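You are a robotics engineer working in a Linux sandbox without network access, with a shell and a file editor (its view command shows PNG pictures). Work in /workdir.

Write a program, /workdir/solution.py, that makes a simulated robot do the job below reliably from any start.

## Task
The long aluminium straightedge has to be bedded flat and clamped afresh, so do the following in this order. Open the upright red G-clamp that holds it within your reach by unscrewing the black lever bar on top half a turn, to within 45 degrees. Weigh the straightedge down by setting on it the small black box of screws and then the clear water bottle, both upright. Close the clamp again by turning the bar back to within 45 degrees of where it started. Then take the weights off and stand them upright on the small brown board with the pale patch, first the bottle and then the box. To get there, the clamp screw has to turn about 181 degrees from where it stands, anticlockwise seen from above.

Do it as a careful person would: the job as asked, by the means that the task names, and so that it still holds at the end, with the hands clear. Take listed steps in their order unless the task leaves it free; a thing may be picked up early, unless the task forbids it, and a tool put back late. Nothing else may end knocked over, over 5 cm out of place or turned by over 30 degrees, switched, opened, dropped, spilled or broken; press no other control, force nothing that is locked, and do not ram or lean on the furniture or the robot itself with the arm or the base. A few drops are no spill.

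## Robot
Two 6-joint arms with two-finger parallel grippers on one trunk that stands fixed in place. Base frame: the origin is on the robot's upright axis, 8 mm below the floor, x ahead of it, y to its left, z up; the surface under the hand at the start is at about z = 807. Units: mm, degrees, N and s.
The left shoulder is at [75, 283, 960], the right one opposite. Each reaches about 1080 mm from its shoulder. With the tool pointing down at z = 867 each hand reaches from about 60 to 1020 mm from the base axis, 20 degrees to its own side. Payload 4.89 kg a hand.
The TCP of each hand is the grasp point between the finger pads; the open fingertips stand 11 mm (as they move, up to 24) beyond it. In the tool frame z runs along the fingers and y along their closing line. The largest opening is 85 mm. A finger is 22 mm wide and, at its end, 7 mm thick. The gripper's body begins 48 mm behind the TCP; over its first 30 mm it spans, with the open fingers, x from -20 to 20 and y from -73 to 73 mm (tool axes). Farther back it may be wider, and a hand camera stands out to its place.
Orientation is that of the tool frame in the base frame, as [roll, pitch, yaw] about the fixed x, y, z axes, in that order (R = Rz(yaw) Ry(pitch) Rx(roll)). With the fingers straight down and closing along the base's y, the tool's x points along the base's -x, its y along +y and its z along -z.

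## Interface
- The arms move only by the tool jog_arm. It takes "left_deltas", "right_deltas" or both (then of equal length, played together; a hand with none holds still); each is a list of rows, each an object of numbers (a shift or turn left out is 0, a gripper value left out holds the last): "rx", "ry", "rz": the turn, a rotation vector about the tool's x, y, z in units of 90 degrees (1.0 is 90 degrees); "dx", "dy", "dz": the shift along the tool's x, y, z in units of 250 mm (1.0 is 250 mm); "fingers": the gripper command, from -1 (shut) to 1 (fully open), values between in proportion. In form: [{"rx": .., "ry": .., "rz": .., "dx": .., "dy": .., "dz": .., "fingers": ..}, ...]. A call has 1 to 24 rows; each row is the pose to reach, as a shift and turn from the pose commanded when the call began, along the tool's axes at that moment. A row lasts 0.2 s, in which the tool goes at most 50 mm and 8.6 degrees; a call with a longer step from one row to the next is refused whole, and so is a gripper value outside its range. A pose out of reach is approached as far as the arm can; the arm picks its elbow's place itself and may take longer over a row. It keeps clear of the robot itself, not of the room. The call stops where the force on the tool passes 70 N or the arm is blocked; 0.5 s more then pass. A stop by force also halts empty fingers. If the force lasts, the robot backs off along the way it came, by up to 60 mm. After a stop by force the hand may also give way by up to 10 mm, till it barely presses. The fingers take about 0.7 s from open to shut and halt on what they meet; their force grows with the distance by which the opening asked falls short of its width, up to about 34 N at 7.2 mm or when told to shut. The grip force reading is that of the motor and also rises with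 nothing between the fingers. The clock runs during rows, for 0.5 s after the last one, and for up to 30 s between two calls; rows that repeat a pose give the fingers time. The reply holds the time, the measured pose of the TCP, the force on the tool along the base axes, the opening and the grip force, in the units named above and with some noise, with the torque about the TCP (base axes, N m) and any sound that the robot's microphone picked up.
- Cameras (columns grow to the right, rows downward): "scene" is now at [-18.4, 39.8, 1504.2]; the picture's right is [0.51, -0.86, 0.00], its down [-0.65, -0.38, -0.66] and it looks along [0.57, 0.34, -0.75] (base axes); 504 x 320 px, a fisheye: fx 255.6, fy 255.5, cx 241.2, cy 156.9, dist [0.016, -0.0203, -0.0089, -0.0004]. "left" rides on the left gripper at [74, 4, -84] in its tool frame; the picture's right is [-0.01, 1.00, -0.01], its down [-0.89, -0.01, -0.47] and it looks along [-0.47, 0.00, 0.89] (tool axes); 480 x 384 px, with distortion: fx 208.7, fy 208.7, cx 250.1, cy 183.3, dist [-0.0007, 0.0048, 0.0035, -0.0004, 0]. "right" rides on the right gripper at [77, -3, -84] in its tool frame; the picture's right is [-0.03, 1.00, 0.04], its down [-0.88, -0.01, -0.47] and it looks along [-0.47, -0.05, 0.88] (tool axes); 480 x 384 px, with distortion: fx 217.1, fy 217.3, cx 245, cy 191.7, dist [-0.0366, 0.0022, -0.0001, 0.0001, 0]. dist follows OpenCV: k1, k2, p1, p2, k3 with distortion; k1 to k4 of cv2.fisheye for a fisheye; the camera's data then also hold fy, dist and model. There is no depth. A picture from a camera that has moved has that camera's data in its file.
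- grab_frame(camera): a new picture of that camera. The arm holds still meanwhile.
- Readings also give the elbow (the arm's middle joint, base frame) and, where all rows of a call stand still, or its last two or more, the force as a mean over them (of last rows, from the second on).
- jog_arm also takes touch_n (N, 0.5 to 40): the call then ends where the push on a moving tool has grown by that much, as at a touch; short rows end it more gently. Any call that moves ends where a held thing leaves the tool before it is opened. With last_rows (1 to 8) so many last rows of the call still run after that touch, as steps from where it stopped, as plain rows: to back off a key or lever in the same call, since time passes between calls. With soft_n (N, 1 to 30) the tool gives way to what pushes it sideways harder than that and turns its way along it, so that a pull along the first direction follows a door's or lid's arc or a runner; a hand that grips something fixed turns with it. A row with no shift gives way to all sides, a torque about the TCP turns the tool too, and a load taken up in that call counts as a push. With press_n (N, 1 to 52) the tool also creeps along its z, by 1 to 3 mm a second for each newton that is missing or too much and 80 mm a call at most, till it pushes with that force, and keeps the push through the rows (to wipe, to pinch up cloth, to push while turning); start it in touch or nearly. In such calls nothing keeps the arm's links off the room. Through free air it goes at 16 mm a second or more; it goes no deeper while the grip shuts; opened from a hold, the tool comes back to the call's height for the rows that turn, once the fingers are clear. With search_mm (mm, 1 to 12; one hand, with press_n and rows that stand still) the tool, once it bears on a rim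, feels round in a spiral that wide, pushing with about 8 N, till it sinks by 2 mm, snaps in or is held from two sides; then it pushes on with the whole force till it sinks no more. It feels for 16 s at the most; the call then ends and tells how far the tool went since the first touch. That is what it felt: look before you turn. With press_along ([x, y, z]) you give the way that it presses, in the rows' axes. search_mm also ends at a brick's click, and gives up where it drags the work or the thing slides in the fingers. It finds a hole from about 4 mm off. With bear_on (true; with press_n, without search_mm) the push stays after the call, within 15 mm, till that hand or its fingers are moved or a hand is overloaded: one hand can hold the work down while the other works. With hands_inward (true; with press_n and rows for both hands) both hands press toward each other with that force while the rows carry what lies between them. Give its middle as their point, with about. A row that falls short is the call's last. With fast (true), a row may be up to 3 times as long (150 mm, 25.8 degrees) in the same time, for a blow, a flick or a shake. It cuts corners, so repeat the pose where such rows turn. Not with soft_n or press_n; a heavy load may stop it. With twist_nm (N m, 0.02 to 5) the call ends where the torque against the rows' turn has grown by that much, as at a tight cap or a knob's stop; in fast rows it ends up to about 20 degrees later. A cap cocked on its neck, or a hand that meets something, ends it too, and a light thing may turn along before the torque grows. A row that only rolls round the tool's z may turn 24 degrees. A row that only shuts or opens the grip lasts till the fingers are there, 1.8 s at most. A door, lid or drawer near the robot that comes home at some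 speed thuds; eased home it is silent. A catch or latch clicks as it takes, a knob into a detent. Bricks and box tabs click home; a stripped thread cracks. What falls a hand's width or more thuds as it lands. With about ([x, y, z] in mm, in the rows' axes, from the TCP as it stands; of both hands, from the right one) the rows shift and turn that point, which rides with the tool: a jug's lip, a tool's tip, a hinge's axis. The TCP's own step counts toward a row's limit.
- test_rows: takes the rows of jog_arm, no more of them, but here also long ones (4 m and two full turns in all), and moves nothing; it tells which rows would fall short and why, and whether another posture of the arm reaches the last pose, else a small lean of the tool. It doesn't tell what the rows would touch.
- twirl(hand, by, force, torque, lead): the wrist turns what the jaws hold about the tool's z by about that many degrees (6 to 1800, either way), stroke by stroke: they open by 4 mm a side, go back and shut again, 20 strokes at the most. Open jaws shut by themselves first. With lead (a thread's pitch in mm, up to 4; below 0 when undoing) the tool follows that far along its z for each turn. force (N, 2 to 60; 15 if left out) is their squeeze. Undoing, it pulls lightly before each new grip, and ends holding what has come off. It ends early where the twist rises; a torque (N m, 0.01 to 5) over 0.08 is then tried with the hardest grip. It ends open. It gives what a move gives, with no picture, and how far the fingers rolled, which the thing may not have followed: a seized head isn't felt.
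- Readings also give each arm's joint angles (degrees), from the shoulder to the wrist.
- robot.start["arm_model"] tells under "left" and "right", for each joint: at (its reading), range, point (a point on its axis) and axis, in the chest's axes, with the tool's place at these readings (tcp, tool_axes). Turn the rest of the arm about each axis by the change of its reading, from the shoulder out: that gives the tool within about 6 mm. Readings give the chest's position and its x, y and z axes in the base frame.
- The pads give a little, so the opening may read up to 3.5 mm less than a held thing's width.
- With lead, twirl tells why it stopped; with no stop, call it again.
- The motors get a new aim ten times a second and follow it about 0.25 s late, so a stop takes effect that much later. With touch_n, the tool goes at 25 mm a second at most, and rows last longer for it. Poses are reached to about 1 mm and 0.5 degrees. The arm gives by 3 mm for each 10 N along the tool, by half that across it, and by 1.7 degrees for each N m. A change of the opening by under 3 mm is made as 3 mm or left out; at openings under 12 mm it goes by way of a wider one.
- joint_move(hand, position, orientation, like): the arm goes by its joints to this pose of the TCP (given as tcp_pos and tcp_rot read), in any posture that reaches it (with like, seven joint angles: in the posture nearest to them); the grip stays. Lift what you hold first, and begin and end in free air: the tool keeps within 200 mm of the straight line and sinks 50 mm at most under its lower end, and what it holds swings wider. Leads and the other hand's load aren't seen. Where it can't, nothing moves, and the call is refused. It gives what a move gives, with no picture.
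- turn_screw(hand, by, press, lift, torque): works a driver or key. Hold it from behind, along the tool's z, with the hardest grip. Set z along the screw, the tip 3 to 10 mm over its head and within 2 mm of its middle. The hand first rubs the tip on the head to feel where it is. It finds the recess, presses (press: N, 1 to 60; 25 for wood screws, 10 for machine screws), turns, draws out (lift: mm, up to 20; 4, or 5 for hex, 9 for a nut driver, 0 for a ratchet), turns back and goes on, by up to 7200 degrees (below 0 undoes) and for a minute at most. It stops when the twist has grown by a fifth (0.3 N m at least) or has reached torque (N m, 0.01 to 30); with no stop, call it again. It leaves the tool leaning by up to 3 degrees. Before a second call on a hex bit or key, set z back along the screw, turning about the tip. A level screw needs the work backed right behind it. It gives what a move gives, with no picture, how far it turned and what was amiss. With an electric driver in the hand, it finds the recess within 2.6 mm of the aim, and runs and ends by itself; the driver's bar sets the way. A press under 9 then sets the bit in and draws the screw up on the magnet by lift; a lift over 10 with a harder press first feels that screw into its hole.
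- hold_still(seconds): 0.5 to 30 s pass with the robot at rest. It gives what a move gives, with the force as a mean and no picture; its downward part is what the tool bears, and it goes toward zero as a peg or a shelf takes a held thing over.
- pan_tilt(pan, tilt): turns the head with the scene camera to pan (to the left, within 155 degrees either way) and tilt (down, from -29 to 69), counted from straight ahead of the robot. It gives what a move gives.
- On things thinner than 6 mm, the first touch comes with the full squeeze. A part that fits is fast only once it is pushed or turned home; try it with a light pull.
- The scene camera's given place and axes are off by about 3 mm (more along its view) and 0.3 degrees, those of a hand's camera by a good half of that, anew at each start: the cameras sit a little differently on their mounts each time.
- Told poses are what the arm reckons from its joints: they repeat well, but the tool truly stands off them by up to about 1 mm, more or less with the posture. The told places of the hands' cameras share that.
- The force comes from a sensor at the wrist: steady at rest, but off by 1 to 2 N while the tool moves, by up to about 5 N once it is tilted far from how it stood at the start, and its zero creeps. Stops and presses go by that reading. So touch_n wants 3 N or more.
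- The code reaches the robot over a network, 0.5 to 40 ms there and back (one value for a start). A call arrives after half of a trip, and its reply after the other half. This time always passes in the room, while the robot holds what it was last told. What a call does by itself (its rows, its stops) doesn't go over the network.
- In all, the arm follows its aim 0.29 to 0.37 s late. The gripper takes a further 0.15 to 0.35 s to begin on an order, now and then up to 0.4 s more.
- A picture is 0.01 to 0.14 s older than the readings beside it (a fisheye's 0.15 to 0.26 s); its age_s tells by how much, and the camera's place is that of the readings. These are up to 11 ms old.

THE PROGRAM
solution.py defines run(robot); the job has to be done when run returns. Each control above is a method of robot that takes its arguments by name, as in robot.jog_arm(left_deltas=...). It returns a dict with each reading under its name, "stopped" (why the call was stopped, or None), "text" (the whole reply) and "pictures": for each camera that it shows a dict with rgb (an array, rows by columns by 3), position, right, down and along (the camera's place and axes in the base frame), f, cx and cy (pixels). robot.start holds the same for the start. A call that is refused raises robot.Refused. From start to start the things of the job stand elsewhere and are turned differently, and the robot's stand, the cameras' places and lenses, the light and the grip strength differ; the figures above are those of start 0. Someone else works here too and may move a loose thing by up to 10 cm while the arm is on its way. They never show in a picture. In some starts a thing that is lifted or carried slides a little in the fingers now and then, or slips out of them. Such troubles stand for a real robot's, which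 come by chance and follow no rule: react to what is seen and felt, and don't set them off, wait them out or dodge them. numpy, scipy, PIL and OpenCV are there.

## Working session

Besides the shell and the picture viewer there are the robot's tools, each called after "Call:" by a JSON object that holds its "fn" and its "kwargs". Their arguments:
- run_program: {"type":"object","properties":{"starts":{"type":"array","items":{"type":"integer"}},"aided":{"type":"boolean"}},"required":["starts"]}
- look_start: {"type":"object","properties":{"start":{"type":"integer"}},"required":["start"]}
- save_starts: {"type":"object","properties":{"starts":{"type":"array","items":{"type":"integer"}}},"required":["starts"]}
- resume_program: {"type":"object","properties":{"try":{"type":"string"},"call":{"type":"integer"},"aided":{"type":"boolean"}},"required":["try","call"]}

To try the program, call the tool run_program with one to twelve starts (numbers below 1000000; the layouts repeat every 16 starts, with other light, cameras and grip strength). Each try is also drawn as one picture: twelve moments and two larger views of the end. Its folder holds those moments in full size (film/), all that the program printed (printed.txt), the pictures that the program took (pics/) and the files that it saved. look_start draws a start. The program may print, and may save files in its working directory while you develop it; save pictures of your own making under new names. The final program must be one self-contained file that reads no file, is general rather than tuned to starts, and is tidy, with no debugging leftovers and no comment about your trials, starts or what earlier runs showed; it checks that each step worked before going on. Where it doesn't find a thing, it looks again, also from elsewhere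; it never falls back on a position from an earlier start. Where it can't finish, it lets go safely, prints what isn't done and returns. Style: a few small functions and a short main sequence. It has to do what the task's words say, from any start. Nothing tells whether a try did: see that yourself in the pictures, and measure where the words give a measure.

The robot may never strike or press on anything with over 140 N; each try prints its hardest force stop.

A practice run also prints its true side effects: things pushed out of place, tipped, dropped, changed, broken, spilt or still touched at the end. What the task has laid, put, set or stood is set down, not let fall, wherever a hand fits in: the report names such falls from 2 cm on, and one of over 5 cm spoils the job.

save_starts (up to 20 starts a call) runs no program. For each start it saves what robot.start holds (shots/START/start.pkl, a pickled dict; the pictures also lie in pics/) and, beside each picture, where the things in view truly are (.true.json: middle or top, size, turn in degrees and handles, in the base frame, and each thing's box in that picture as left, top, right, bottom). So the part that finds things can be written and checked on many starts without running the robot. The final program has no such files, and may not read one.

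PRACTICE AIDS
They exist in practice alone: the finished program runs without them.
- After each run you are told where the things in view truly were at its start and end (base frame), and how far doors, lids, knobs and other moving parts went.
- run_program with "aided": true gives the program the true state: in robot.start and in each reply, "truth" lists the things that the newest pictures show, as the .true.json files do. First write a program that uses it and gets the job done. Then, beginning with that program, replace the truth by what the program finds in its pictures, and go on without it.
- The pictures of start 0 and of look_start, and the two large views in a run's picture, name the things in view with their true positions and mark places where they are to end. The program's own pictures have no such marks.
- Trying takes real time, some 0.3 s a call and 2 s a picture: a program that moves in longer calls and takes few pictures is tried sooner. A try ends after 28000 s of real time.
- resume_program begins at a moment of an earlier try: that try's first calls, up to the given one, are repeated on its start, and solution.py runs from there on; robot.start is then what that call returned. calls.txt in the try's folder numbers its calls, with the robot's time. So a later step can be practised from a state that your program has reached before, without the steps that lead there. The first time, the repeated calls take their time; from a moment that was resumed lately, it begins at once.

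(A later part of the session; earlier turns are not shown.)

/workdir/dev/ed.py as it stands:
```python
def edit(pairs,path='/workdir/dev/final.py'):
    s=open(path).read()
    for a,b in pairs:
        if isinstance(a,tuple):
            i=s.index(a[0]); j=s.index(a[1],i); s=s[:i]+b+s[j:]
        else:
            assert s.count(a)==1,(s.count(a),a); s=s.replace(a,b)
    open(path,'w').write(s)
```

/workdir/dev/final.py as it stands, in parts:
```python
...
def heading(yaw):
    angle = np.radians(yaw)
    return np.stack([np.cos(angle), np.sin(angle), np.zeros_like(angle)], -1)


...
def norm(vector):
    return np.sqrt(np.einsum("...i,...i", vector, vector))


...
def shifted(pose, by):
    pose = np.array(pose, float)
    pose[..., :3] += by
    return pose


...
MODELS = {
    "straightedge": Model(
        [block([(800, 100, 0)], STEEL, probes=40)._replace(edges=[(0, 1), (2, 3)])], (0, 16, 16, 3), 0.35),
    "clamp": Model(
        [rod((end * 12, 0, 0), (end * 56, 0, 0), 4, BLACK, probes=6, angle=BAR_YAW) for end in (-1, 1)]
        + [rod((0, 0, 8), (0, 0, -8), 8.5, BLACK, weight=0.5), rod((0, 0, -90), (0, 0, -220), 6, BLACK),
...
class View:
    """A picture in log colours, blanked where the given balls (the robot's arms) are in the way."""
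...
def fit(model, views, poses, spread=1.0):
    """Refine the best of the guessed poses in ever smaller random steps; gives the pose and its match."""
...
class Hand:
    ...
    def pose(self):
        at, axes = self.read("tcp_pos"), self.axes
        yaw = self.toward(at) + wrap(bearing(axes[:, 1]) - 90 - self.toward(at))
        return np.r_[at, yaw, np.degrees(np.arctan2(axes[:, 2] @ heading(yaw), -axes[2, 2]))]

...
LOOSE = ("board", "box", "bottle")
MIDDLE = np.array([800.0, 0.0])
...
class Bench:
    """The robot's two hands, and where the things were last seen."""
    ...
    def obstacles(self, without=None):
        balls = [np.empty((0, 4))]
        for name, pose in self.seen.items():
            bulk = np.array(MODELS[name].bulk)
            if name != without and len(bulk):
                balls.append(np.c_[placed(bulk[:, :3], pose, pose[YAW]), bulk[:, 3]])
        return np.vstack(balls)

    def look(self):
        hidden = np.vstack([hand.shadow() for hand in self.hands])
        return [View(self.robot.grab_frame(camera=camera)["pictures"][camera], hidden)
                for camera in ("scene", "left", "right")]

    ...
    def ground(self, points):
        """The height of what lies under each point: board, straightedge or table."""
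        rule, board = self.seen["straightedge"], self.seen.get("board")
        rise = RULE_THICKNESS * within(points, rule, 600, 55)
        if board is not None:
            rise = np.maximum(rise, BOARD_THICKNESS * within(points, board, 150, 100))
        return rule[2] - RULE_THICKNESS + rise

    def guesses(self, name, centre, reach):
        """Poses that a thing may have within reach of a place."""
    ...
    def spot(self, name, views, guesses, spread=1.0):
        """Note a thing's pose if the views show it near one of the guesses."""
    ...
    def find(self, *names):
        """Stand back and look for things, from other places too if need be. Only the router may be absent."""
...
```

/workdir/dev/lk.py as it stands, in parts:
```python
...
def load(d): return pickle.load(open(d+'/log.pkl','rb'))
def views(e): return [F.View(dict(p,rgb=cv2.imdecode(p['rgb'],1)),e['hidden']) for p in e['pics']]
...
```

```bash
cd /workdir; sed -n 270,345p dev/final.py
```

```text
            poses = self.pose + np.outer(times ** 2 * (3 - 2 * times), end - self.pose)
            shifts = (poses - self.pose)[:, :3] @ self.axes / 250
            turns = Rotation.from_matrix(self.axes.T @ tool_axes(poses)).as_rotvec(degrees=True) / 90
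            deltas = [dict(zip(("dx", "dy", "dz", "rx", "ry", "rz"), row)) for row in np.c_[shifts, turns].tolist()]
            if not self.jog(deltas, **options) or norm(end - self.pose) > 15:
                return False
        return True

    def fingers(self, opening):
        self.jog([{"fingers": 2 * opening / OPEN - 1}])

    def holds(self, least, most):
        return least < self.read("width") < most and self.read("grip_force") > 5

    def body(self, poses):
        """Balls round the arm at each tool pose, and how far it then is from the ends of its reach."""
        at, (x, y, z) = poses[..., :3], np.moveaxis(tool_axes(poses), -1, 0)
        wrist = at - 242 * z
        aside = np.arcsin(134 / np.maximum(norm((wrist - self.base)[..., :2]), 135))
        swing = self.toward(wrist) - self.inward * np.degrees(aside)
        link = np.cross(z, heading(swing + 90))
        link, side = link / norm(link)[..., None], self.inward * heading(swing + 90)
        knuckle = wrist - 100 * link
        cuff = knuckle - 134 * side
        span = norm(cuff - self.base)
        out = (cuff - self.base) / span[..., None]
        lead = np.minimum((span ** 2 + 425 ** 2 - 392 ** 2) / (2 * span), 425)[..., None]
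        elbow = self.base + lead * out + np.sqrt(425 ** 2 - lead ** 2) * np.cross(out, side) * self.inward
        balls = [(elbow + 138 * side, 70), (cuff - 25 * side, 48), (cuff + 65 * side, 42), (knuckle - 25 * link, 48),
                 (knuckle + 45 * link, 42), (wrist - 25 * z, 48), (at + 78 * x - 98 * z, 32)]
        balls += [(cuff + (elbow - cuff) * share, 45) for share in (0.15, 0.3, 0.5, 0.75)]
        balls += [(at - back * z, 44) for back in (110, 155, 200)] + [(at + s * y - 60 * z, 24) for s in (-55, 0, 55)]
        spare = np.min([2 * (816 - span), span - 240, 2 * (165 - abs(poses[..., 3] - swing))], 0)
        return np.stack([np.insert(centre, 3, radius, -1) for centre, radius in balls], -2), spare

    def shadow(self):
        """Balls round all of the arm that can hide things from a camera."""
        half = self.read("width") / 2
        fingers = np.array([(0, s * (half + out), z, radius) for s in (-1, 1)
                            for out, z, radius in ((6, 5, 11), (7, -10, 12), (10, -25, 14), (10, -42, 18))])
        fingers[:, :3] = self.read("tcp_pos") + fingers[:, :3] @ self.axes.T
        return np.vstack([self.body(self.pose)[0], fingers])

    def room(self, poses, obstacles):
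        """The arm's least margin at each tool pose, to the obstacles and to the ends of its reach."""
        balls, spare = self.body(poses)
        gaps = norm(balls[..., None, :3] - obstacles[:, :3]) - balls[..., None, 3] - obstacles[:, 3]
        return np.minimum(gaps.min((-1, -2), initial=np.inf), spare)

    def travel(self, goal, obstacles):
        """Go to a pose with empty fingers, straight if there is room, else over the top."""
        def above(pose, pull):
            return shifted(pose, UP * max(0, CRUISE_HEIGHT - pose[2]) - pull * heading(self.toward(pose)))
        start, routes = self.pose, [[goal]]
        for pull in (0, 70, 140):
            rise, sink = above(start, pull), above(goal, pull)
            routes += [[sink, goal], [rise, goal], [rise, sink, goal]]
        enough = min(50, *self.room(np.array([start, goal]), obstacles)) - 5
        for pose in max(routes, key=lambda route: min(enough, *self.room(through(start, *route, steps=20), obstacles))):
            if norm(pose - self.pose) > 2 and not self.move(pose):
                raise Failed(f"the {self.side} arm was stopped on its way")


# ---------------------------------------------------------------- keeping track of the bench

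CRUISE_HEIGHT = 1160
LOOSE = ("board", "box", "bottle")
MIDDLE = np.array([800.0, 0.0])
# Head pan and tilt, left hand and right hand. The first is also where the hands wait.
LOOKOUTS = [((0, 42), (470, 400, 1230, -20, 18), (470, -400, 1230, 35, 28)),
            ((15, 40), (620, 380, 1200, 10, 10), (620, -300, 1200, -5, 15)),
            ((-15, 40), (720, 450, 1200, -60, 25), (720, -420, 1200, 70, 25))]


class Bench:
    """The robot's two hands, and where the things were last seen."""
```

```bash
cd /workdir; OMP_NUM_THREADS=1 python dev/lk.py 1.0 104:0,27 105:0,31; cat dev/data.py; cat dev/lg.py
```

```text
import pickle,glob,numpy as np,re
RUNS=sorted(glob.glob('/workdir/runs/00[678]_start*'),key=lambda d:int(d.split('start')[-1]))
def load(d): return pickle.load(open(d+'/log.pkl','rb'))
def pick(L,pat): return [(p,T) for s,c,p,T in L if re.fullmatch(pat,s+':'+c)]
def brg(v): return np.degrees(np.arctan2(v[1],v[0]))
def true(T,name):
    if name=='clamp':
        c=T['clamp screw']; p=np.array(c['pivot']); hub=p+(np.array(c['centre'])-p)*1.5
        fr=T['near g-clamp']['yaw']+180
        return np.r_[hub,fr+c['now']-3655.5-70.5,fr,(p-hub)[:2]]
    t=T[dict(box='box of wood screws',bottle='water bottle',board='laminated test board',rule='aluminium straightedge',router='trim router')[name]]
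    if name in('board','rule'): return np.r_[t['centre'][:2],t['foot_top_z'][1],t['yaw']+(90 if name=='rule' else 0)]
    return np.r_[t['centre'][:2],t['foot_top_z'][0],t['yaw']-(90 if name=='router' else 0)]
import sys,pickle,numpy as np,cv2,glob,re
def sheet(items,cols,sc,out='dev/m.png'):
    ims=[]
    for tag,rgb in items:
        im=cv2.resize(np.ascontiguousarray(rgb[...,::-1]),None,fx=sc,fy=sc,interpolation=cv2.INTER_CUBIC if sc>1 else cv2.INTER_AREA)
        cv2.putText(im,tag,(3,12),0,0.42,(0,255,255),1); ims.append(im)
    H=max(i.shape[0] for i in ims);W=max(i.shape[1] for i in ims)
    M=np.zeros(((len(ims)+cols-1)//cols*H,cols*W,3),np.uint8)
    for k,i in enumerate(ims): M[k//cols*H:k//cols*H+i.shape[0],k%cols*W:k%cols*W+i.shape[1]]=i
    cv2.imwrite(out,M)
if __name__=='__main__':
    items=[]
    for d in sys.argv[4:]:
        for st,cam,p,T in pickle.load(open(d+'/log.pkl','rb')):
            if re.fullmatch(sys.argv[1],st+':'+cam): items.append((d.split('start')[-1]+' '+st+':'+cam,p['rgb']))
    sheet(items,int(sys.argv[2]),float(sys.argv[3]))
```

View /workdir/dev/m.png

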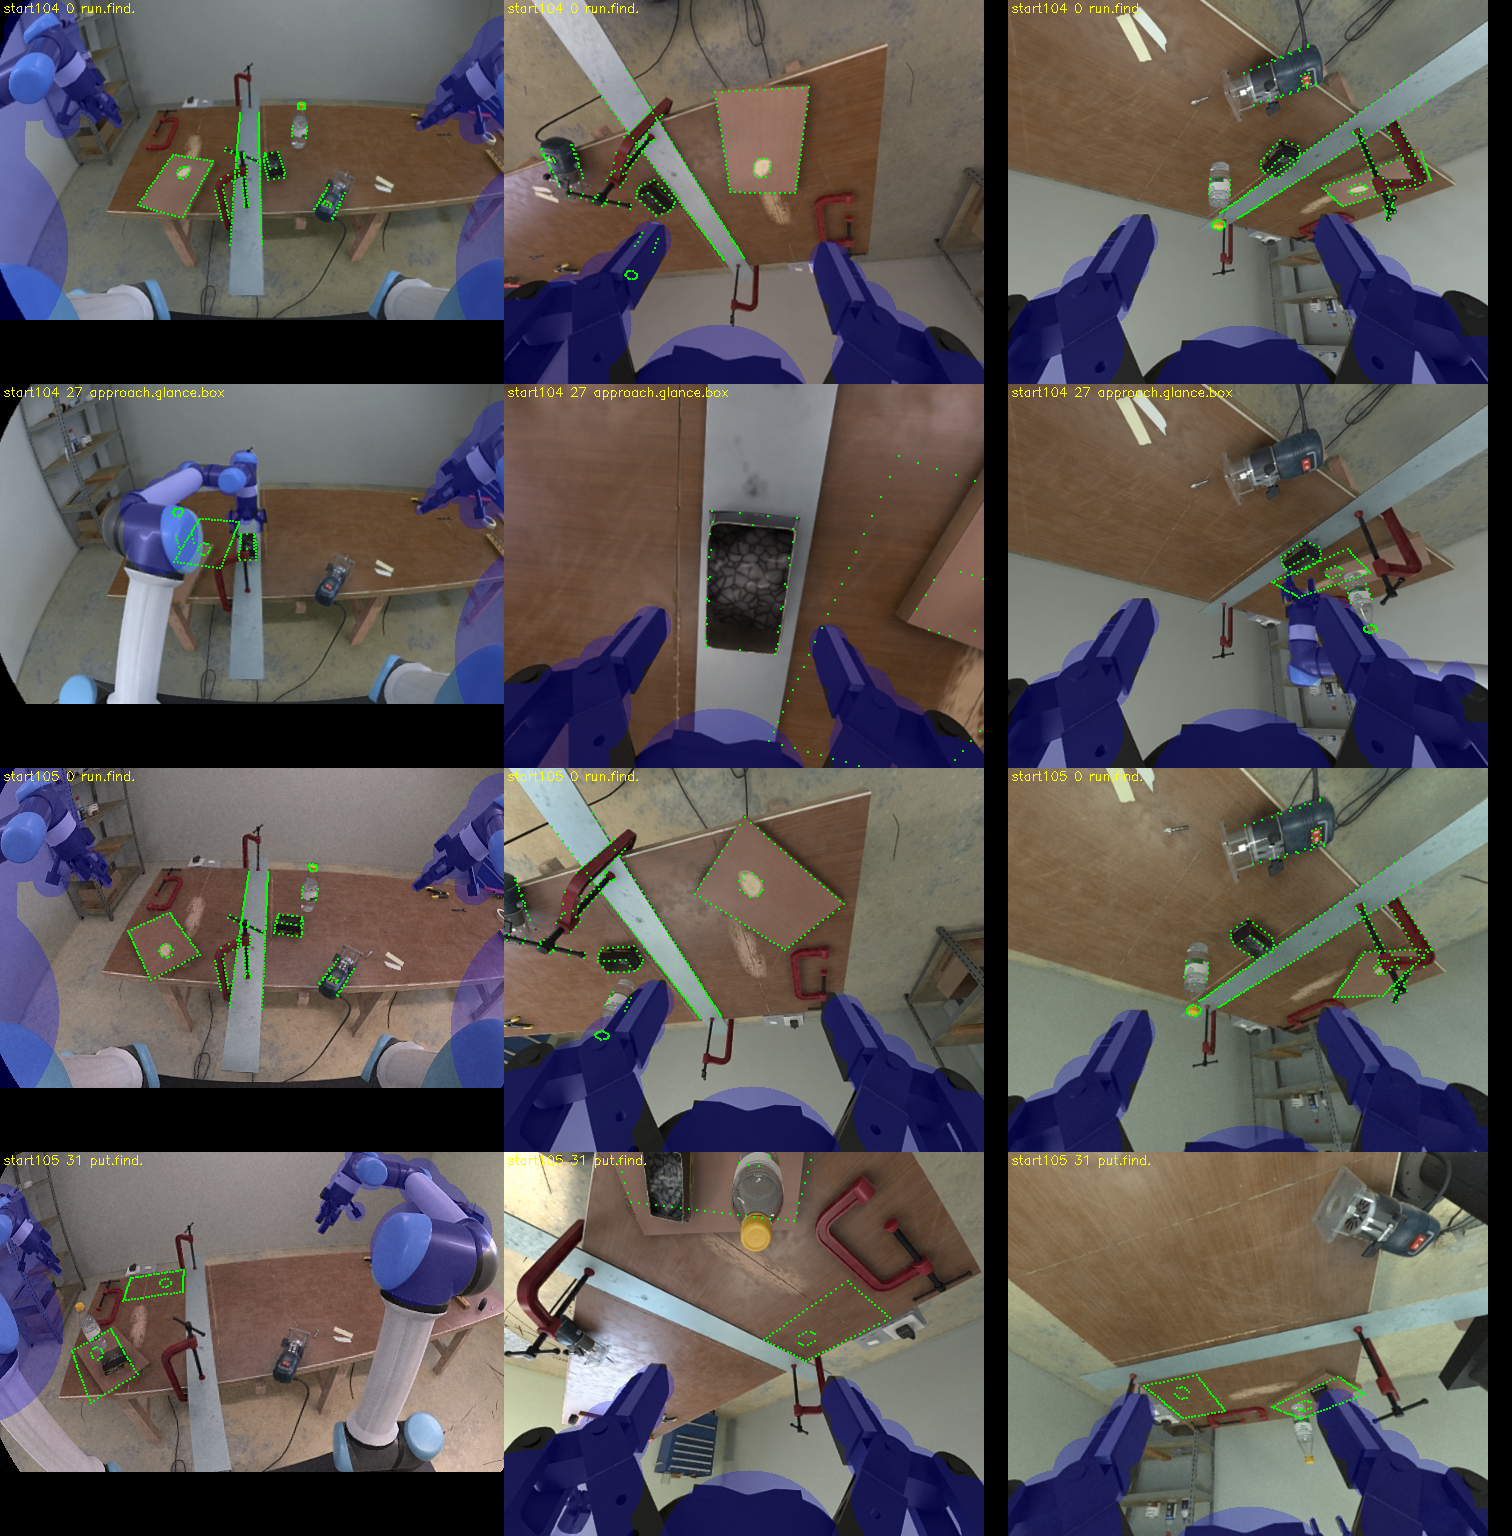

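```bash
cd /workdir; sed -n 345,366p dev/final.py; grep -h "FIT.* board" runs/010_start10[45]/log.txt
```

```text
    """The robot's two hands, and where the things were last seen."""

    def __init__(self, robot):
        self.robot, self.hands, self.seen = robot, [Hand(robot, "left"), Hand(robot, "right")], {}

    def obstacles(self, without=None):
        balls = [np.empty((0, 4))]
        for name, pose in self.seen.items():
            bulk = np.array(MODELS[name].bulk)
            if name != without and len(bulk):
                balls.append(np.c_[placed(bulk[:, :3], pose, pose[YAW]), bulk[:, 3]])
        return np.vstack(balls)

    def look(self):
        hidden = np.vstack([hand.shadow() for hand in self.hands])
        return [View(self.robot.grab_frame(camera=camera)["pictures"][camera], hidden)
                for camera in ("scene", "left", "right")]

    def stand_back(self, lookout=LOOKOUTS[0]):
        (pan, tilt), *poses = lookout
        self.robot.pan_tilt(pan=pan, tilt=tilt)
        for hand, pose in zip(self.hands, poses):
   FIT 0 board 0.64 ok [661. 359. 810. -13.] err [ 1.5 -3.4  2.4 -0.7] 3.1s
   FIT 5 board 0.65 ok [660. 358. 808. -12.] err [ 1.4 -3.8  0.3 -0. ] 0.2s
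   FIT 6 board 0.36 ok [709. 278. 810.  92.] err [ 50.4 -84.3   2.1 -75.8] 0.2s
   FIT 7 board 0.38 ok [728. 274. 811.  92.] err [ 68.9 -88.4   2.7 -75.8] 0.3s
   FIT 9 board 0.65 ok [660. 358. 809. -12.] err [ 0.7 -3.9  0.8 -0.3] 0.3s
   FIT 10 board 0.65 ok [661. 358. 808. -12.] err [ 1.6 -3.8 -0.2 -0.2] 0.3s
   FIT 11 board 0.66 ok [660. 358. 809. -12.] err [ 0.8 -4.   1.5 -0.1] 0.3s
   FIT 12 board 0.66 ok [661. 358. 809. -12.] err [ 1.6 -3.9  0.7 -0.1] 0.3s
   FIT 14 board 0.65 ok [661. 359. 808. -12.] err [ 1.9 -3.4  0.  -0.3] 0.2s
   FIT 20 board 0.66 ok [661. 358. 808. -12.] err [ 1.8 -3.9  0.4 -0.1] 0.2s
   FIT 21 board 0.56 ok [661. 356. 811. -12.] err [ 2.5 -6.2  3.3  0.2] 0.2s
   FIT 22 board 0.53 ok [662. 357. 811. -12.] err [ 3.4 -5.4  2.8 -0.3] 0.2s
   FIT 23 board 0.54 ok [662. 355. 811. -12.] err [ 3.3 -7.3  3.3 -0.2] 0.2s
   FIT 24 board 0.50 ok [661. 358. 808. -11.] err [ 1.9 -3.8 -0.2  0.7] 0.2s
   FIT 25 board 0.61 ok [661. 359. 809. -12.] err [ 1.8 -3.   1.   0.3] 0.2s
   FIT 26 board 0.37 ok [785. 332. 811. -13.] err [126.2 -29.7   3.2  -0.9] 0.3s
   FIT 27 board 0.29 UNSEEN [817. 254. 811. 171.] err [ 158.4 -107.8    2.8    2.7] 0.3s
   FIT 28 board 0.44 ok [658. 360. 810. -12.] err [-0.6 -1.6  2.4  0.1] 0.3s
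   FIT 29 board 0.50 ok [660. 358. 806. -12.] err [ 1.1 -3.6 -1.6 -0.1] 0.2s
   FIT 0 board 0.58 ok [ 668.  387.  812. -143.] err [ 1.9 -1.6 -1.4  0.1] 3.1s
   FIT 5 board 0.61 ok [ 666.  388.  814. -143.] err [-0.5 -1.1  0.7  0.3] 0.3s
   FIT 6 board 0.61 ok [ 667.  388.  812. -143.] err [ 0.5 -1.2 -0.6  0.3] 0.3s
   FIT 7 board 0.61 ok [ 666.  388.  813. -143.] err [ 0.1 -0.8 -0.3  0.4] 0.3s
   FIT 9 board 0.61 ok [ 667.  388.  812. -143.] err [ 0.6 -0.7 -0.6  0.5] 0.3s
   FIT 10 board 0.61 ok [ 666.  388.  813. -143.] err [ 0.  -1.  -0.   0.1] 0.3s
   FIT 11 board 0.61 ok [ 666.  388.  813. -143.] err [ 0.2 -1.  -0.2  0.3] 0.3s
   FIT 12 board 0.61 ok [ 666.  388.  813. -143.] err [ 0.3 -0.7 -0.5  0.4] 0.2s
   FIT 14 board 0.60 ok [ 666.  388.  813. -143.] err [ 0.3 -0.7 -0.1  0.2] 0.2s
   FIT 20 board 0.59 ok [ 668.  388.  811. -143.] err [ 2.  -0.9 -1.6  0.4] 0.2s
   FIT 21 board 0.50 ok [ 671.  390.  812. -144.] err [ 5.3  1.1 -0.8 -1.3] 0.2s
   FIT 22 board 0.49 ok [ 671.  391.  812. -144.] err [ 5.3  1.7 -1.1 -0.9] 0.2s
   FIT 23 board 0.45 ok [ 671.  390.  813. -144.] err [ 5.2  1.  -0.1 -1. ] 0.2s
   FIT 24 board 0.43 ok [ 666.  386.  814. -143.] err [-0.5 -2.9  0.6 -0.4] 0.3s
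   FIT 25 board 0.54 ok [ 669.  388.  812. -142.] err [ 2.5 -1.  -1.1  0.6] 0.2s
   FIT 26 board 0.41 ok [ 670.  385.  815. -144.] err [ 3.8 -4.4  2.3 -0.6] 0.3s
   FIT 27 board 0.31 UNSEEN [ 671.  390.  813. -144.] err [ 5.3  0.9 -0.3 -1. ] 0.3s
   FIT 28 board 0.31 UNSEEN [ 776.  471.  814. -143.] err [109.6  81.7   0.9   0.4] 0.3s
   FIT 29 board 0.29 UNSEEN [708. 420. 812.  39.] err [41.9 30.9 -1.2  1.6] 0.3s
   FIT 29 board 0.27 UNSEEN [1106.  222.  810.  -92.] err [ 440.2 -167.    -3.5   50.7] 2.6s
   FIT 30 board 0.25 UNSEEN [763. 393. 812. 127.] err [97.4  4.4 -0.9 89.7] 0.3s
   FIT 30 board 0.32 UNSEEN [662. 481. 813.  -3.] err [ -4.1  91.5   0.3 -39.9] 2.8s
   FIT 31 board 0.23 UNSEEN [654. 425. 811.  29.] err [-12.4  35.6  -2.5  -8.4] 0.3s
   FIT 31 board 0.27 UNSEEN [1123.  227.  807.  -93.] err [ 457.1 -162.2   -5.5   50.5] 2.8s
```

```bash
cd /workdir; cat > dev/t13.py <<'E'
import sys,glob; sys.path.insert(0,'/workdir/dev')
import numpy as np,cv2,final as F,lk
from multiprocessing import Pool
np.set_printoptions(suppress=True,precision=2,linewidth=200)
def one(d):
    out=[];L=lk.load(d);rng=np.random.default_rng(1)
    for k,e in enumerate(L):
        if k==0 or not any(f[0]=='board' for f in e['fits']): continue
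        if 'find' in e['stage'] and k<20: continue
        b=F.Bench.__new__(F.Bench); b.seen=dict(e['seen']); t=e['true']['board']
        b.seen['board']=[f[1] for f in L[0]['fits'] if f[0]=='board'][0]
        for n in('box','bottle'): b.seen[n]=e['true'][n]
        row=[]
        for mask in (0,1):
            hid=np.vstack([e['hidden'],b.obstacles()]) if mask else e['hidden']
            V=lk.views(dict(e,hidden=hid)); M=F.MODELS['board']
            p0,m0=F.fit(M,V,np.tile(b.seen['board'],(12,1)),0.25)
            g=b.guesses('board',b.seen['board'],130); 
            p1,m1=F.fit(M,V,g)
            g=g[F.norm(g[:,:2]-t[:2])>70]; p3,m3=F.fit(M,V,g)
            w=[F.fit(M,V,np.tile(F.shifted(b.seen['board'],F.heading(a+t[3])*60),(12,1)),0.25)[1] for a in (0,45,90)]
            row.append('stay %.2f e%3.0f wide %.2f e%3.0f decoy %.2f e%3.0f wrongstay %s'%(m0,F.norm((p0-t)[:2]),m1,F.norm((p1-t)[:2]),m3,F.norm((p3-t)[:2]),np.array(w)))
        out.append('%s %2d %-18s '%(d[-3:],k,e['stage'][-18:])+' || '.join(row))
    return out
if __name__=='__main__':
    with Pool(2) as p:
        for o in p.map(one,sorted(glob.glob('/workdir/runs/010_start10[3-7]'))): print('\n'.join(o))
E
OMP_NUM_THREADS=1 python dev/t13.py
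```

```text
103  8 pproach.glance.box stay 0.61 e  1 wide 0.61 e  1 decoy 0.34 e111 wrongstay [0.25 0.1  0.25] || stay 0.61 e  1 wide 0.61 e  0 decoy 0.34 e112 wrongstay [0.24 0.1  0.21]
103  9 pproach.glance.box stay 0.62 e  1 wide 0.62 e  0 decoy 0.36 e117 wrongstay [0.23 0.1  0.26] || stay 0.62 e  0 wide 0.62 e  1 decoy 0.36 e117 wrongstay [0.23 0.09 0.25]
103 12 oach.glance.bottle stay 0.57 e  5 wide 0.57 e  2 decoy 0.35 e120 wrongstay [0.2  0.07 0.27] || stay 0.56 e  5 wide 0.57 e  2 decoy 0.35 e120 wrongstay [0.2  0.17 0.28]
103 13 oach.glance.bottle stay 0.57 e  6 wide 0.57 e  2 decoy 0.37 e115 wrongstay [0.21 0.08 0.26] || stay 0.57 e  6 wide 0.57 e  2 decoy 0.37 e113 wrongstay [0.21 0.07 0.28]
103 14 oach.glance.bottle stay 0.50 e  5 wide 0.50 e  3 decoy 0.25 e 85 wrongstay [0.19 0.1  0.23] || stay 0.49 e  5 wide 0.49 e  3 decoy 0.26 e 92 wrongstay [0.19 0.12 0.23]
103 22 put.find.          stay 0.62 e  1 wide 0.62 e  2 decoy 0.35 e117 wrongstay [0.23 0.16 0.22] || stay 0.64 e  1 wide 0.64 e  2 decoy 0.38 e115 wrongstay [0.23 0.15 0.23]
103 23 oach.glance.bottle stay 0.57 e  1 wide 0.57 e  1 decoy 0.36 e 74 wrongstay [0.23 0.2  0.24] || stay 0.59 e  1 wide 0.59 e  1 decoy 0.38 e 73 wrongstay [0.24 0.1  0.26]
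103 24 oach.glance.bottle stay 0.52 e  1 wide 0.51 e  2 decoy 0.29 e128 wrongstay [0.3  0.06 0.18] || stay 0.54 e  2 wide 0.53 e  2 decoy 0.30 e130 wrongstay [0.3  0.12 0.18]
103 25 oach.glance.bottle stay 0.43 e  6 wide 0.37 e124 decoy 0.37 e124 wrongstay [0.28 0.14 0.19] || stay 0.47 e  6 wide 0.37 e125 decoy 0.37 e125 wrongstay [0.27 0.14 0.23]
103 26 g.transfer.bottle  stay 0.54 e  4 wide 0.55 e  5 decoy 0.32 e136 wrongstay [0.21 0.13 0.3 ] || stay 0.54 e  3 wide 0.55 e  6 decoy 0.36 e138 wrongstay [0.21 0.19 0.31]
103 27 g.transfer.bottle  stay 0.51 e  1 wide 0.47 e  6 decoy 0.28 e 94 wrongstay [0.3  0.17 0.23] || stay 0.56 e  2 wide 0.56 e  2 decoy 0.38 e126 wrongstay [0.29 0.18 0.26]
103 28 put.find.          stay 0.59 e  2 wide 0.59 e  2 decoy 0.34 e112 wrongstay [0.24 0.16 0.24] || stay 0.61 e  2 wide 0.61 e  2 decoy 0.34 e113 wrongstay [0.28 0.06 0.29]
103 29 pproach.glance.box stay 0.52 e  3 wide 0.54 e  4 decoy 0.33 e 81 wrongstay [0.24 0.07 0.26] || stay 0.52 e  4 wide 0.54 e  4 decoy 0.29 e 75 wrongstay [0.25 0.06 0.22]
103 30 pproach.glance.box stay 0.44 e  3 wide 0.44 e  4 decoy 0.24 e127 wrongstay [0.26 0.08 0.24] || stay 0.43 e  2 wide 0.43 e  4 decoy 0.24 e129 wrongstay [0.26 0.09 0.26]
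103 31 g.transfer.box     stay 0.47 e  5 wide 0.33 e 75 decoy 0.33 e 77 wrongstay [0.38 0.09 0.28] || stay 0.62 e  4 wide 0.65 e  4 decoy 0.31 e 75 wrongstay [0.45 0.11 0.31]
103 32 put.find.          stay 0.51 e  2 wide 0.51 e  2 decoy 0.32 e161 wrongstay [0.22 0.07 0.3 ] || stay 0.57 e  2 wide 0.57 e  2 decoy 0.36 e159 wrongstay [0.33 0.08 0.31]
104  6 pproach.glance.box stay 0.43 e  0 wide 0.36 e103 decoy 0.36 e100 wrongstay [0.26 0.16 0.18] || stay 0.44 e  3 wide 0.39 e 99 decoy 0.39 e100 wrongstay [0.25 0.08 0.14]
104  7 pproach.glance.box stay 0.39 e  7 wide 0.38 e112 decoy 0.38 e112 wrongstay [0.16 0.14 0.1 ] || stay 0.39 e  6 wide 0.39 e112 decoy 0.39 e112 wrongstay [0.17 0.16 0.1 ]
104 10 oach.glance.bottle stay 0.65 e  4 wide 0.65 e  4 decoy 0.39 e 74 wrongstay [0.32 0.04 0.21] || stay 0.64 e  4 wide 0.64 e  4 decoy 0.42 e 75 wrongstay [0.32 0.05 0.2 ]
104 11 oach.glance.bottle stay 0.66 e  4 wide 0.66 e  4 decoy 0.37 e 77 wrongstay [0.3  0.06 0.23] || stay 0.66 e  4 wide 0.66 e  4 decoy 0.42 e 77 wrongstay [0.3  0.06 0.22]
104 12 oach.glance.bottle stay 0.65 e  4 wide 0.65 e  4 decoy 0.36 e 76 wrongstay [0.3  0.05 0.23] || stay 0.65 e  4 wide 0.65 e  4 decoy 0.39 e 77 wrongstay [0.3  0.05 0.22]
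104 20 put.find.          stay 0.66 e  4 wide 0.66 e  4 decoy 0.37 e 74 wrongstay [0.29 0.07 0.2 ] || stay 0.67 e  4 wide 0.67 e  3 decoy 0.41 e 77 wrongstay [0.28 0.05 0.21]
104 21 oach.glance.bottle stay 0.56 e  6 wide 0.56 e  6 decoy 0.35 e 75 wrongstay [0.18 0.09 0.17] || stay 0.56 e  5 wide 0.56 e  5 decoy 0.39 e 74 wrongstay [0.2  0.1  0.16]
104 22 oach.glance.bottle stay 0.53 e  6 wide 0.53 e  6 decoy 0.31 e 77 wrongstay [0.3  0.11 0.16] || stay 0.54 e  6 wide 0.53 e  5 decoy 0.31 e 77 wrongstay [0.21 0.05 0.15]
104 23 oach.glance.bottle stay 0.54 e  8 wide 0.54 e  8 decoy 0.37 e119 wrongstay [0.33 0.12 0.18] || stay 0.53 e  6 wide 0.53 e  5 decoy 0.35 e112 wrongstay [0.22 0.07 0.16]
104 24 g.transfer.bottle  stay 0.47 e  3 wide 0.49 e  4 decoy 0.40 e 69 wrongstay [0.21 0.16 0.25] || stay 0.55 e  2 wide 0.56 e  3 decoy 0.43 e 69 wrongstay [0.27 0.15 0.26]
104 25 put.find.          stay 0.61 e  4 wide 0.61 e  3 decoy 0.28 e 79 wrongstay [0.34 0.11 0.22] || stay 0.65 e  4 wide 0.65 e  3 decoy 0.36 e 78 wrongstay [0.25 0.07 0.19]
104 26 pproach.glance.box stay 0.48 e  2 wide 0.37 e129 decoy 0.37 e129 wrongstay [0.27 0.14 0.22] || stay 0.50 e  3 wide 0.42 e 69 decoy 0.36 e129 wrongstay [0.25 0.09 0.23]
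104 27 pproach.glance.box stay 0.46 e  3 wide 0.39 e130 decoy 0.39 e130 wrongstay [0.23 0.16 0.26] || stay 0.45 e  7 wide 0.39 e128 decoy 0.39 e128 wrongstay [0.2  0.12 0.27]
104 28 g.transfer.box     stay 0.44 e  2 wide 0.44 e  2 decoy 0.25 e104 wrongstay [0.25 0.13 0.16] || stay 0.56 e  2 wide 0.56 e  2 decoy 0.42 e 73 wrongstay [0.23 0.08 0.17]
104 29 put.find.          stay 0.50 e  4 wide 0.50 e  4 decoy 0.25 e 77 wrongstay [0.29 0.09 0.2 ] || stay 0.62 e  4 wide 0.62 e  4 decoy 0.28 e 76 wrongstay [0.39 0.08 0.19]
105  6 pproach.glance.box stay 0.61 e  1 wide 0.61 e  1 decoy 0.35 e114 wrongstay [0.25 0.07 0.19] || stay 0.61 e  1 wide 0.61 e  1 decoy 0.31 e 73 wrongstay [0.25 0.07 0.19]
105  7 pproach.glance.box stay 0.61 e  1 wide 0.61 e  1 decoy 0.34 e113 wrongstay [0.26 0.08 0.18] || stay 0.61 e  1 wide 0.61 e  1 decoy 0.32 e 73 wrongstay [0.26 0.08 0.18]
105 10 oach.glance.bottle stay 0.61 e  1 wide 0.61 e  1 decoy 0.33 e 73 wrongstay [0.25 0.07 0.18] || stay 0.61 e  1 wide 0.61 e  1 decoy 0.34 e 73 wrongstay [0.25 0.07 0.18]
105 11 oach.glance.bottle stay 0.61 e  1 wide 0.61 e  1 decoy 0.32 e 73 wrongstay [0.25 0.07 0.18] || stay 0.61 e  1 wide 0.61 e  1 decoy 0.33 e 73 wrongstay [0.25 0.07 0.18]
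105 12 oach.glance.bottle stay 0.61 e  1 wide 0.61 e  0 decoy 0.34 e114 wrongstay [0.25 0.07 0.17] || stay 0.61 e  1 wide 0.61 e  0 decoy 0.32 e 73 wrongstay [0.25 0.07 0.17]
105 20 put.find.          stay 0.59 e  2 wide 0.59 e  2 decoy 0.33 e107 wrongstay [0.26 0.1  0.16] || stay 0.63 e  1 wide 0.63 e  1 decoy 0.33 e107 wrongstay [0.27 0.09 0.18]
105 21 oach.glance.bottle stay 0.50 e  6 wide 0.50 e  5 decoy 0.30 e 98 wrongstay [0.26 0.07 0.09] || stay 0.51 e  5 wide 0.51 e  5 decoy 0.33 e103 wrongstay [0.24 0.04 0.1 ]
105 22 oach.glance.bottle stay 0.49 e  5 wide 0.49 e  5 decoy 0.26 e128 wrongstay [0.18 0.06 0.14] || stay 0.50 e  6 wide 0.51 e  7 decoy 0.32 e 70 wrongstay [0.22 0.03 0.19]
105 23 oach.glance.bottle stay 0.45 e  5 wide 0.45 e  6 decoy 0.30 e101 wrongstay [0.22 0.19 0.09] || stay 0.45 e  5 wide 0.45 e  6 decoy 0.32 e107 wrongstay [0.2  0.05 0.1 ]
105 24 g.transfer.bottle  stay 0.42 e  3 wide 0.43 e  3 decoy 0.35 e101 wrongstay [0.29 0.09 0.17] || stay 0.50 e  3 wide 0.51 e  3 decoy 0.35 e100 wrongstay [0.32 0.08 0.19]
105 25 put.find.          stay 0.54 e  2 wide 0.54 e  2 decoy 0.34 e 73 wrongstay [0.28 0.07 0.17] || stay 0.61 e  1 wide 0.61 e  1 decoy 0.34 e 74 wrongstay [0.28 0.05 0.17]
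105 26 pproach.glance.box stay 0.39 e  4 wide 0.41 e  6 decoy 0.26 e145 wrongstay [0.28 0.11 0.06] || stay 0.41 e  3 wide 0.29 e145 decoy 0.29 e145 wrongstay [0.28 0.08 0.06]
105 27 pproach.glance.box stay 0.31 e  5 wide 0.31 e  5 decoy 0.32 e 68 wrongstay [0.23 0.12 0.06] || stay 0.25 e  6 wide 0.26 e126 decoy 0.26 e126 wrongstay [0.2  0.11 0.05]
105 28 g.transfer.box     stay 0.38 e  5 wide 0.29 e141 decoy 0.29 e141 wrongstay [0.33 0.1  0.12] || stay 0.51 e  1 wide 0.45 e  2 decoy 0.37 e 92 wrongstay [0.36 0.11 0.21]
105 29 put.find.          stay 0.36 e  3 wide 0.45 e  4 decoy 0.27 e151 wrongstay [0.25 0.06 0.19] || stay 0.56 e  3 wide 0.56 e  2 decoy 0.36 e 80 wrongstay [0.35 0.09 0.18]
105 30 put.find.          stay 0.47 e  3 wide 0.25 e 97 decoy 0.25 e 98 wrongstay [0.27 0.13 0.17] || stay 0.58 e  1 wide 0.58 e  1 decoy 0.38 e 72 wrongstay [0.32 0.09 0.17]
105 31 put.find.          stay 0.32 e  1 wide 0.26 e 86 decoy 0.26 e 67 wrongstay [0.23 0.12 0.2 ] || stay 0.50 e  1 wide 0.21 e 84 decoy 0.21 e 78 wrongstay [0.28 0.1  0.22]
106  7 pproach.glance.box stay 0.54 e  4 wide 0.54 e  4 decoy 0.36 e 77 wrongstay [0.07 0.1  0.27] || stay 0.57 e  4 wide 0.57 e  4 decoy 0.46 e 67 wrongstay [0.14 0.18 0.24]
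106  8 pproach.glance.box stay 0.42 e  7 wide 0.42 e  7 decoy 0.35 e115 wrongstay [0.06 0.04 0.28] || stay 0.41 e  7 wide 0.36 e115 decoy 0.36 e116 wrongstay [0.06 0.18 0.18]
106 11 oach.glance.bottle stay 0.63 e  4 wide 0.63 e  3 decoy 0.40 e 69 wrongstay [0.28 0.04 0.22] || stay 0.65 e  4 wide 0.65 e  4 decoy 0.40 e115 wrongstay [0.28 0.03 0.27]
106 12 oach.glance.bottle stay 0.63 e  4 wide 0.63 e  6 decoy 0.41 e 69 wrongstay [0.28 0.04 0.25] || stay 0.64 e  4 wide 0.64 e  4 decoy 0.40 e109 wrongstay [0.28 0.03 0.28]
106 13 oach.glance.bottle stay 0.63 e  4 wide 0.63 e  5 decoy 0.40 e 69 wrongstay [0.28 0.03 0.26] || stay 0.64 e  3 wide 0.65 e  5 decoy 0.41 e108 wrongstay [0.28 0.02 0.28]
106 21 put.find.          stay 0.62 e  3 wide 0.62 e  3 decoy 0.37 e 65 wrongstay [0.24 0.09 0.21] || stay 0.67 e  3 wide 0.67 e  3 decoy 0.42 e105 wrongstay [0.25 0.03 0.23]
106 22 oach.glance.bottle stay 0.50 e  2 wide 0.50 e  2 decoy 0.32 e 77 wrongstay [0.18 0.09 0.17] || stay 0.53 e  1 wide 0.53 e  0 decoy 0.33 e 72 wrongstay [0.18 0.01 0.17]
106 23 oach.glance.bottle stay 0.49 e  2 wide 0.49 e  3 decoy 0.31 e 81 wrongstay [0.16 0.12 0.17] || stay 0.51 e  1 wide 0.51 e  1 decoy 0.36 e119 wrongstay [0.28 0.06 0.18]
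106 24 oach.glance.bottle stay 0.50 e  3 wide 0.50 e  3 decoy 0.32 e 74 wrongstay [0.16 0.11 0.17] || stay 0.50 e  2 wide 0.50 e  2 decoy 0.36 e118 wrongstay [0.16 0.08 0.18]
106 25 g.transfer.bottle  stay 0.46 e  1 wide 0.45 e  1 decoy 0.32 e 71 wrongstay [0.21 0.11 0.2 ] || stay 0.51 e  3 wide 0.51 e  3 decoy 0.35 e101 wrongstay [0.22 0.05 0.2 ]
106 26 put.find.          stay 0.59 e  3 wide 0.59 e  5 decoy 0.38 e 65 wrongstay [0.33 0.06 0.22] || stay 0.66 e  3 wide 0.66 e  4 decoy 0.47 e 68 wrongstay [0.35 0.03 0.25]
106 27 pproach.glance.box stay 0.53 e  3 wide 0.53 e  3 decoy 0.32 e 67 wrongstay [0.23 0.09 0.16] || stay 0.59 e  3 wide 0.60 e  3 decoy 0.37 e 70 wrongstay [0.24 0.06 0.17]
106 28 pproach.glance.box stay 0.48 e  2 wide 0.48 e  2 decoy 0.35 e 67 wrongstay [0.19 0.1  0.15] || stay 0.54 e  2 wide 0.54 e  2 decoy 0.34 e114 wrongstay [0.18 0.05 0.18]
106 29 g.transfer.box     stay 0.37 e  1 wide 0.26 e 99 decoy 0.25 e 99 wrongstay [0.23 0.18 0.21] || stay 0.60 e  1 wide 0.60 e  1 decoy 0.17 e119 wrongstay [0.35 0.08 0.29]
106 30 put.find.          stay 0.37 e  5 wide 0.27 e 81 decoy 0.27 e 89 wrongstay [0.22 0.09 0.24] || stay 0.59 e  4 wide 0.59 e  4 decoy 0.31 e 66 wrongstay [0.27 0.06 0.28]
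107  6 pproach.glance.box stay 0.42 e  2 wide 0.43 e  7 decoy 0.27 e 65 wrongstay [0.2  0.11 0.13] || stay 0.43 e  3 wide 0.43 e  4 decoy 0.25 e 72 wrongstay [0.16 0.06 0.13]
107  7 pproach.glance.box stay 0.41 e  3 wide 0.42 e  6 decoy 0.27 e 63 wrongstay [0.19 0.13 0.13] || stay 0.44 e  4 wide 0.44 e  3 decoy 0.26 e 72 wrongstay [0.17 0.12 0.13]
107 10 oach.glance.bottle stay 0.64 e  2 wide 0.64 e  2 decoy 0.38 e 72 wrongstay [0.25 0.04 0.17] || stay 0.64 e  2 wide 0.64 e  2 decoy 0.38 e 72 wrongstay [0.25 0.04 0.17]
107 11 oach.glance.bottle stay 0.65 e  2 wide 0.65 e  2 decoy 0.39 e 72 wrongstay [0.26 0.05 0.23] || stay 0.65 e  2 wide 0.65 e  2 decoy 0.39 e 73 wrongstay [0.26 0.05 0.23]
107 12 oach.glance.bottle stay 0.65 e  2 wide 0.65 e  2 decoy 0.39 e 71 wrongstay [0.25 0.05 0.18] || stay 0.65 e  2 wide 0.65 e  2 decoy 0.39 e 71 wrongstay [0.25 0.05 0.18]
107 20 put.find.          stay 0.55 e  2 wide 0.55 e  2 decoy 0.29 e 72 wrongstay [ 0.26 -0.02  0.23] || stay 0.64 e  2 wide 0.64 e  2 decoy 0.39 e 72 wrongstay [0.26 0.04 0.21]
107 21 oach.glance.bottle stay 0.36 e  4 wide 0.40 e  8 decoy 0.29 e 70 wrongstay [0.24 0.05 0.19] || stay 0.45 e  5 wide 0.45 e  5 decoy 0.30 e 78 wrongstay [0.17 0.05 0.15]
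107 22 oach.glance.bottle stay 0.32 e  2 wide 0.35 e  1 decoy 0.22 e103 wrongstay [0.22 0.06 0.16] || stay 0.41 e  1 wide 0.41 e  3 decoy 0.31 e 77 wrongstay [0.14 0.06 0.13]
107 23 oach.glance.bottle stay 0.30 e  3 wide 0.36 e  7 decoy 0.21 e122 wrongstay [ 0.19 -0.02  0.15] || stay 0.38 e  1 wide 0.38 e  2 decoy 0.31 e 80 wrongstay [0.15 0.08 0.09]
107 24 g.transfer.bottle  stay 0.38 e  9 wide 0.38 e  8 decoy 0.22 e122 wrongstay [0.21 0.04 0.15] || stay 0.44 e  7 wide 0.44 e  7 decoy 0.27 e110 wrongstay [0.23 0.06 0.16]
107 25 put.find.          stay 0.49 e  1 wide 0.49 e  3 decoy 0.30 e 73 wrongstay [0.27 0.   0.19] || stay 0.63 e  2 wide 0.63 e  2 decoy 0.39 e 72 wrongstay [0.25 0.05 0.15]
107 26 pproach.glance.box stay 0.19 e  4 wide 0.32 e  5 decoy 0.27 e 62 wrongstay [0.19 0.07 0.2 ] || stay 0.24 e  5 wide 0.24 e195 decoy 0.24 e195 wrongstay [0.1  0.09 0.14]
107 27 pproach.glance.box stay 0.19 e  6 wide 0.32 e  6 decoy 0.25 e 79 wrongstay [0.19 0.05 0.19] || stay 0.22 e  5 wide 0.22 e185 decoy 0.22 e185 wrongstay [0.11 0.08 0.15]
107 28 g.transfer.box     stay 0.29 e  6 wide 0.23 e100 decoy 0.24 e100 wrongstay [0.19 0.13 0.21] || stay 0.45 e  7 wide 0.23 e113 decoy 0.22 e112 wrongstay [0.27 0.13 0.21]
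107 29 put.find.          stay 0.38 e  3 wide 0.41 e  3 decoy 0.31 e 70 wrongstay [0.25 0.06 0.27] || stay 0.57 e  1 wide 0.57 e  2 decoy 0.22 e 72 wrongstay [0.31 0.05 0.24]
```

```bash
cd /workdir; cat > /tmp/e.py <<'E'
import sys; sys.path.insert(0,'/workdir/dev')
from ed import edit
edit([
('''    """A picture in log colours, blanked where the given balls (the robot's arms) are in the way."""''',
 '''    """A picture in log colours, blanked where the given balls are in the way."""'''),
('''        self.picture, self.at = picture, np.array(picture["position"], float)''',
 '''        self.picture, self.hidden, self.at = picture, hidden, np.array(picture["position"], float)'''),
('''        (22, 22, 2, 15), 0.35),''','''        (22, 22, 2, 15), 0.42),'''),
('''        balls += [(cuff + (elbow - cuff) * share, 45) for share in (0.15, 0.3, 0.5, 0.75)]
''','''        balls += [(cuff + (elbow - cuff) * share, 45) for share in (0.15, 0.3, 0.5, 0.75)]
        balls += [(elbow + (self.base - elbow) * share + 138 * side, 50) for share in (0.2, 0.35, 0.5, 0.7)]
'''),
(('    def spot(self','    def find(self'),'''    def locate(self, name, views, guesses, spread=1.0):
        if name == "board":
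            views = [View(view.picture, np.vstack([view.hidden, self.obstacles()])) for view in views]
        return fit(MODELS[name], views, guesses, spread)

    def note(self, name, pose, mark):
        """Keep a thing's pose if its match is good enough; tells whether it is."""
        if mark < MODELS[name].enough:
            return False
        self.seen[name] = pose
        if name in LOOSE:
            pose[2] = self.ground(pose)
        return True

    def search(self, name, views):
        return self.note(name, *self.locate(name, views, self.guesses(name, MIDDLE, 700)))

    def follow(self, name, views):
        """Look for a thing near its last place. It counts as moved only if another place matches clearly better."""
        if name not in self.seen:
            return False
        still = self.locate(name, views, np.tile(self.seen[name], (12, 1)), spread=0.3)
        moved = self.locate(name, views, self.guesses(name, self.seen[name], 130))
        return self.note(name, *(moved if moved[1] > still[1] + 0.1 else still))

'''),
('''            while missing and (self.follow(missing[0], views)
                               or self.spot(missing[0], views, self.guesses(missing[0], MIDDLE, 700))
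                               or missing[0] == "router"):''',
'''            while missing and (self.follow(missing[0], views) or self.search(missing[0], views) or missing[0] == "router"):'''),
('''    return bench.spot("clamp", bench.look(), np.array(guesses), spread=0.4)''',
 '''    return bench.note("clamp", *bench.locate("clamp", bench.look(), np.array(guesses), spread=0.4))'''),
])
E
python /tmp/e.py; grep -n "spot(" dev/final.py; for n in box bottle; do grep -h "FIT.* $n" runs/010_*/log.txt runs/009_*/log.txt | awk '{print $4}' | sort | uniq -c | tr '\n' ' '; echo; done;  grep -h "FIT.* router" runs/010_*/log.txt runs/009_*/log.txt
```

```text
      1 0.29       1 0.30       1 0.33       1 0.34       2 0.35       3 0.36       1 0.37       7 0.38       3 0.39       5 0.40       5 0.41       9 0.42      17 0.43      13 0.44      20 0.45      12 0.46       7 0.47      12 0.48      17 0.49      12 0.50      10 0.51       9 0.52       4 0.53       2 0.54       4 0.55       6 0.56       5 0.57       2 0.58       1 0.59       4 0.60       2 0.61       3 0.63       1 0.67 
      1 0.13       2 0.18       1 0.20       1 0.21       2 0.22       2 0.23       2 0.24       2 0.25       1 0.27       1 0.31       1 0.34       1 0.35       1 0.36       1 0.37       3 0.38       4 0.39       2 0.40       1 0.41       3 0.42       4 0.43       6 0.44      10 0.45       6 0.46       1 0.47       5 0.48      19 0.49       4 0.50       7 0.51      14 0.52       8 0.53       2 0.54      10 0.55      14 0.56      16 0.57      11 0.58       2 0.59       4 0.60      10 0.61      14 0.62       2 0.63 
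   FIT 0 router 0.51 ok [ 477. -259.  803.  -40.] err [5.  4.5 3.6 0.9] 2.1s
   FIT 0 router 0.54 ok [ 517. -260.  802.  -29.] err [ 4.1  4.7 -0.7  4.9] 2.0s
   FIT 0 router 0.55 ok [ 563. -221.  792.  -28.] err [ 6.3  8.5 -1.2  0.9] 2.1s
   FIT 0 router 0.52 ok [ 548. -219.  789.  -31.] err [3.  5.  2.4 1.9] 2.1s
   FIT 0 router 0.53 ok [ 490. -250.  790.  -38.] err [ 6.2  9.3 -1.3  0.2] 2.1s
   FIT 0 router 0.56 ok [ 549. -228.  795.  -30.] err [ 6.3  7.3 -4.5  3.2] 2.1s
   FIT 0 router 0.57 ok [ 539. -181.  785.  -28.] err  2.1s
   FIT 0 router 0.53 ok [ 547. -276.  781.  -34.] err [ 6.2  3.5 -8.1  2.3] 2.1s
   FIT 0 router 0.49 ok [ 483. -261.  796.  -40.] err [11.   3.1 -2.5  0.9] 1.7s
   FIT 0 router 0.53 ok [ 517. -259.  801.  -30.] err [ 4.3  5.8 -1.8  4.5] 1.7s
   FIT 0 router 0.47 ok [ 514. -303.  819.  -36.] err [ 1.9  2.7 12.2 -1.2] 1.7s
```

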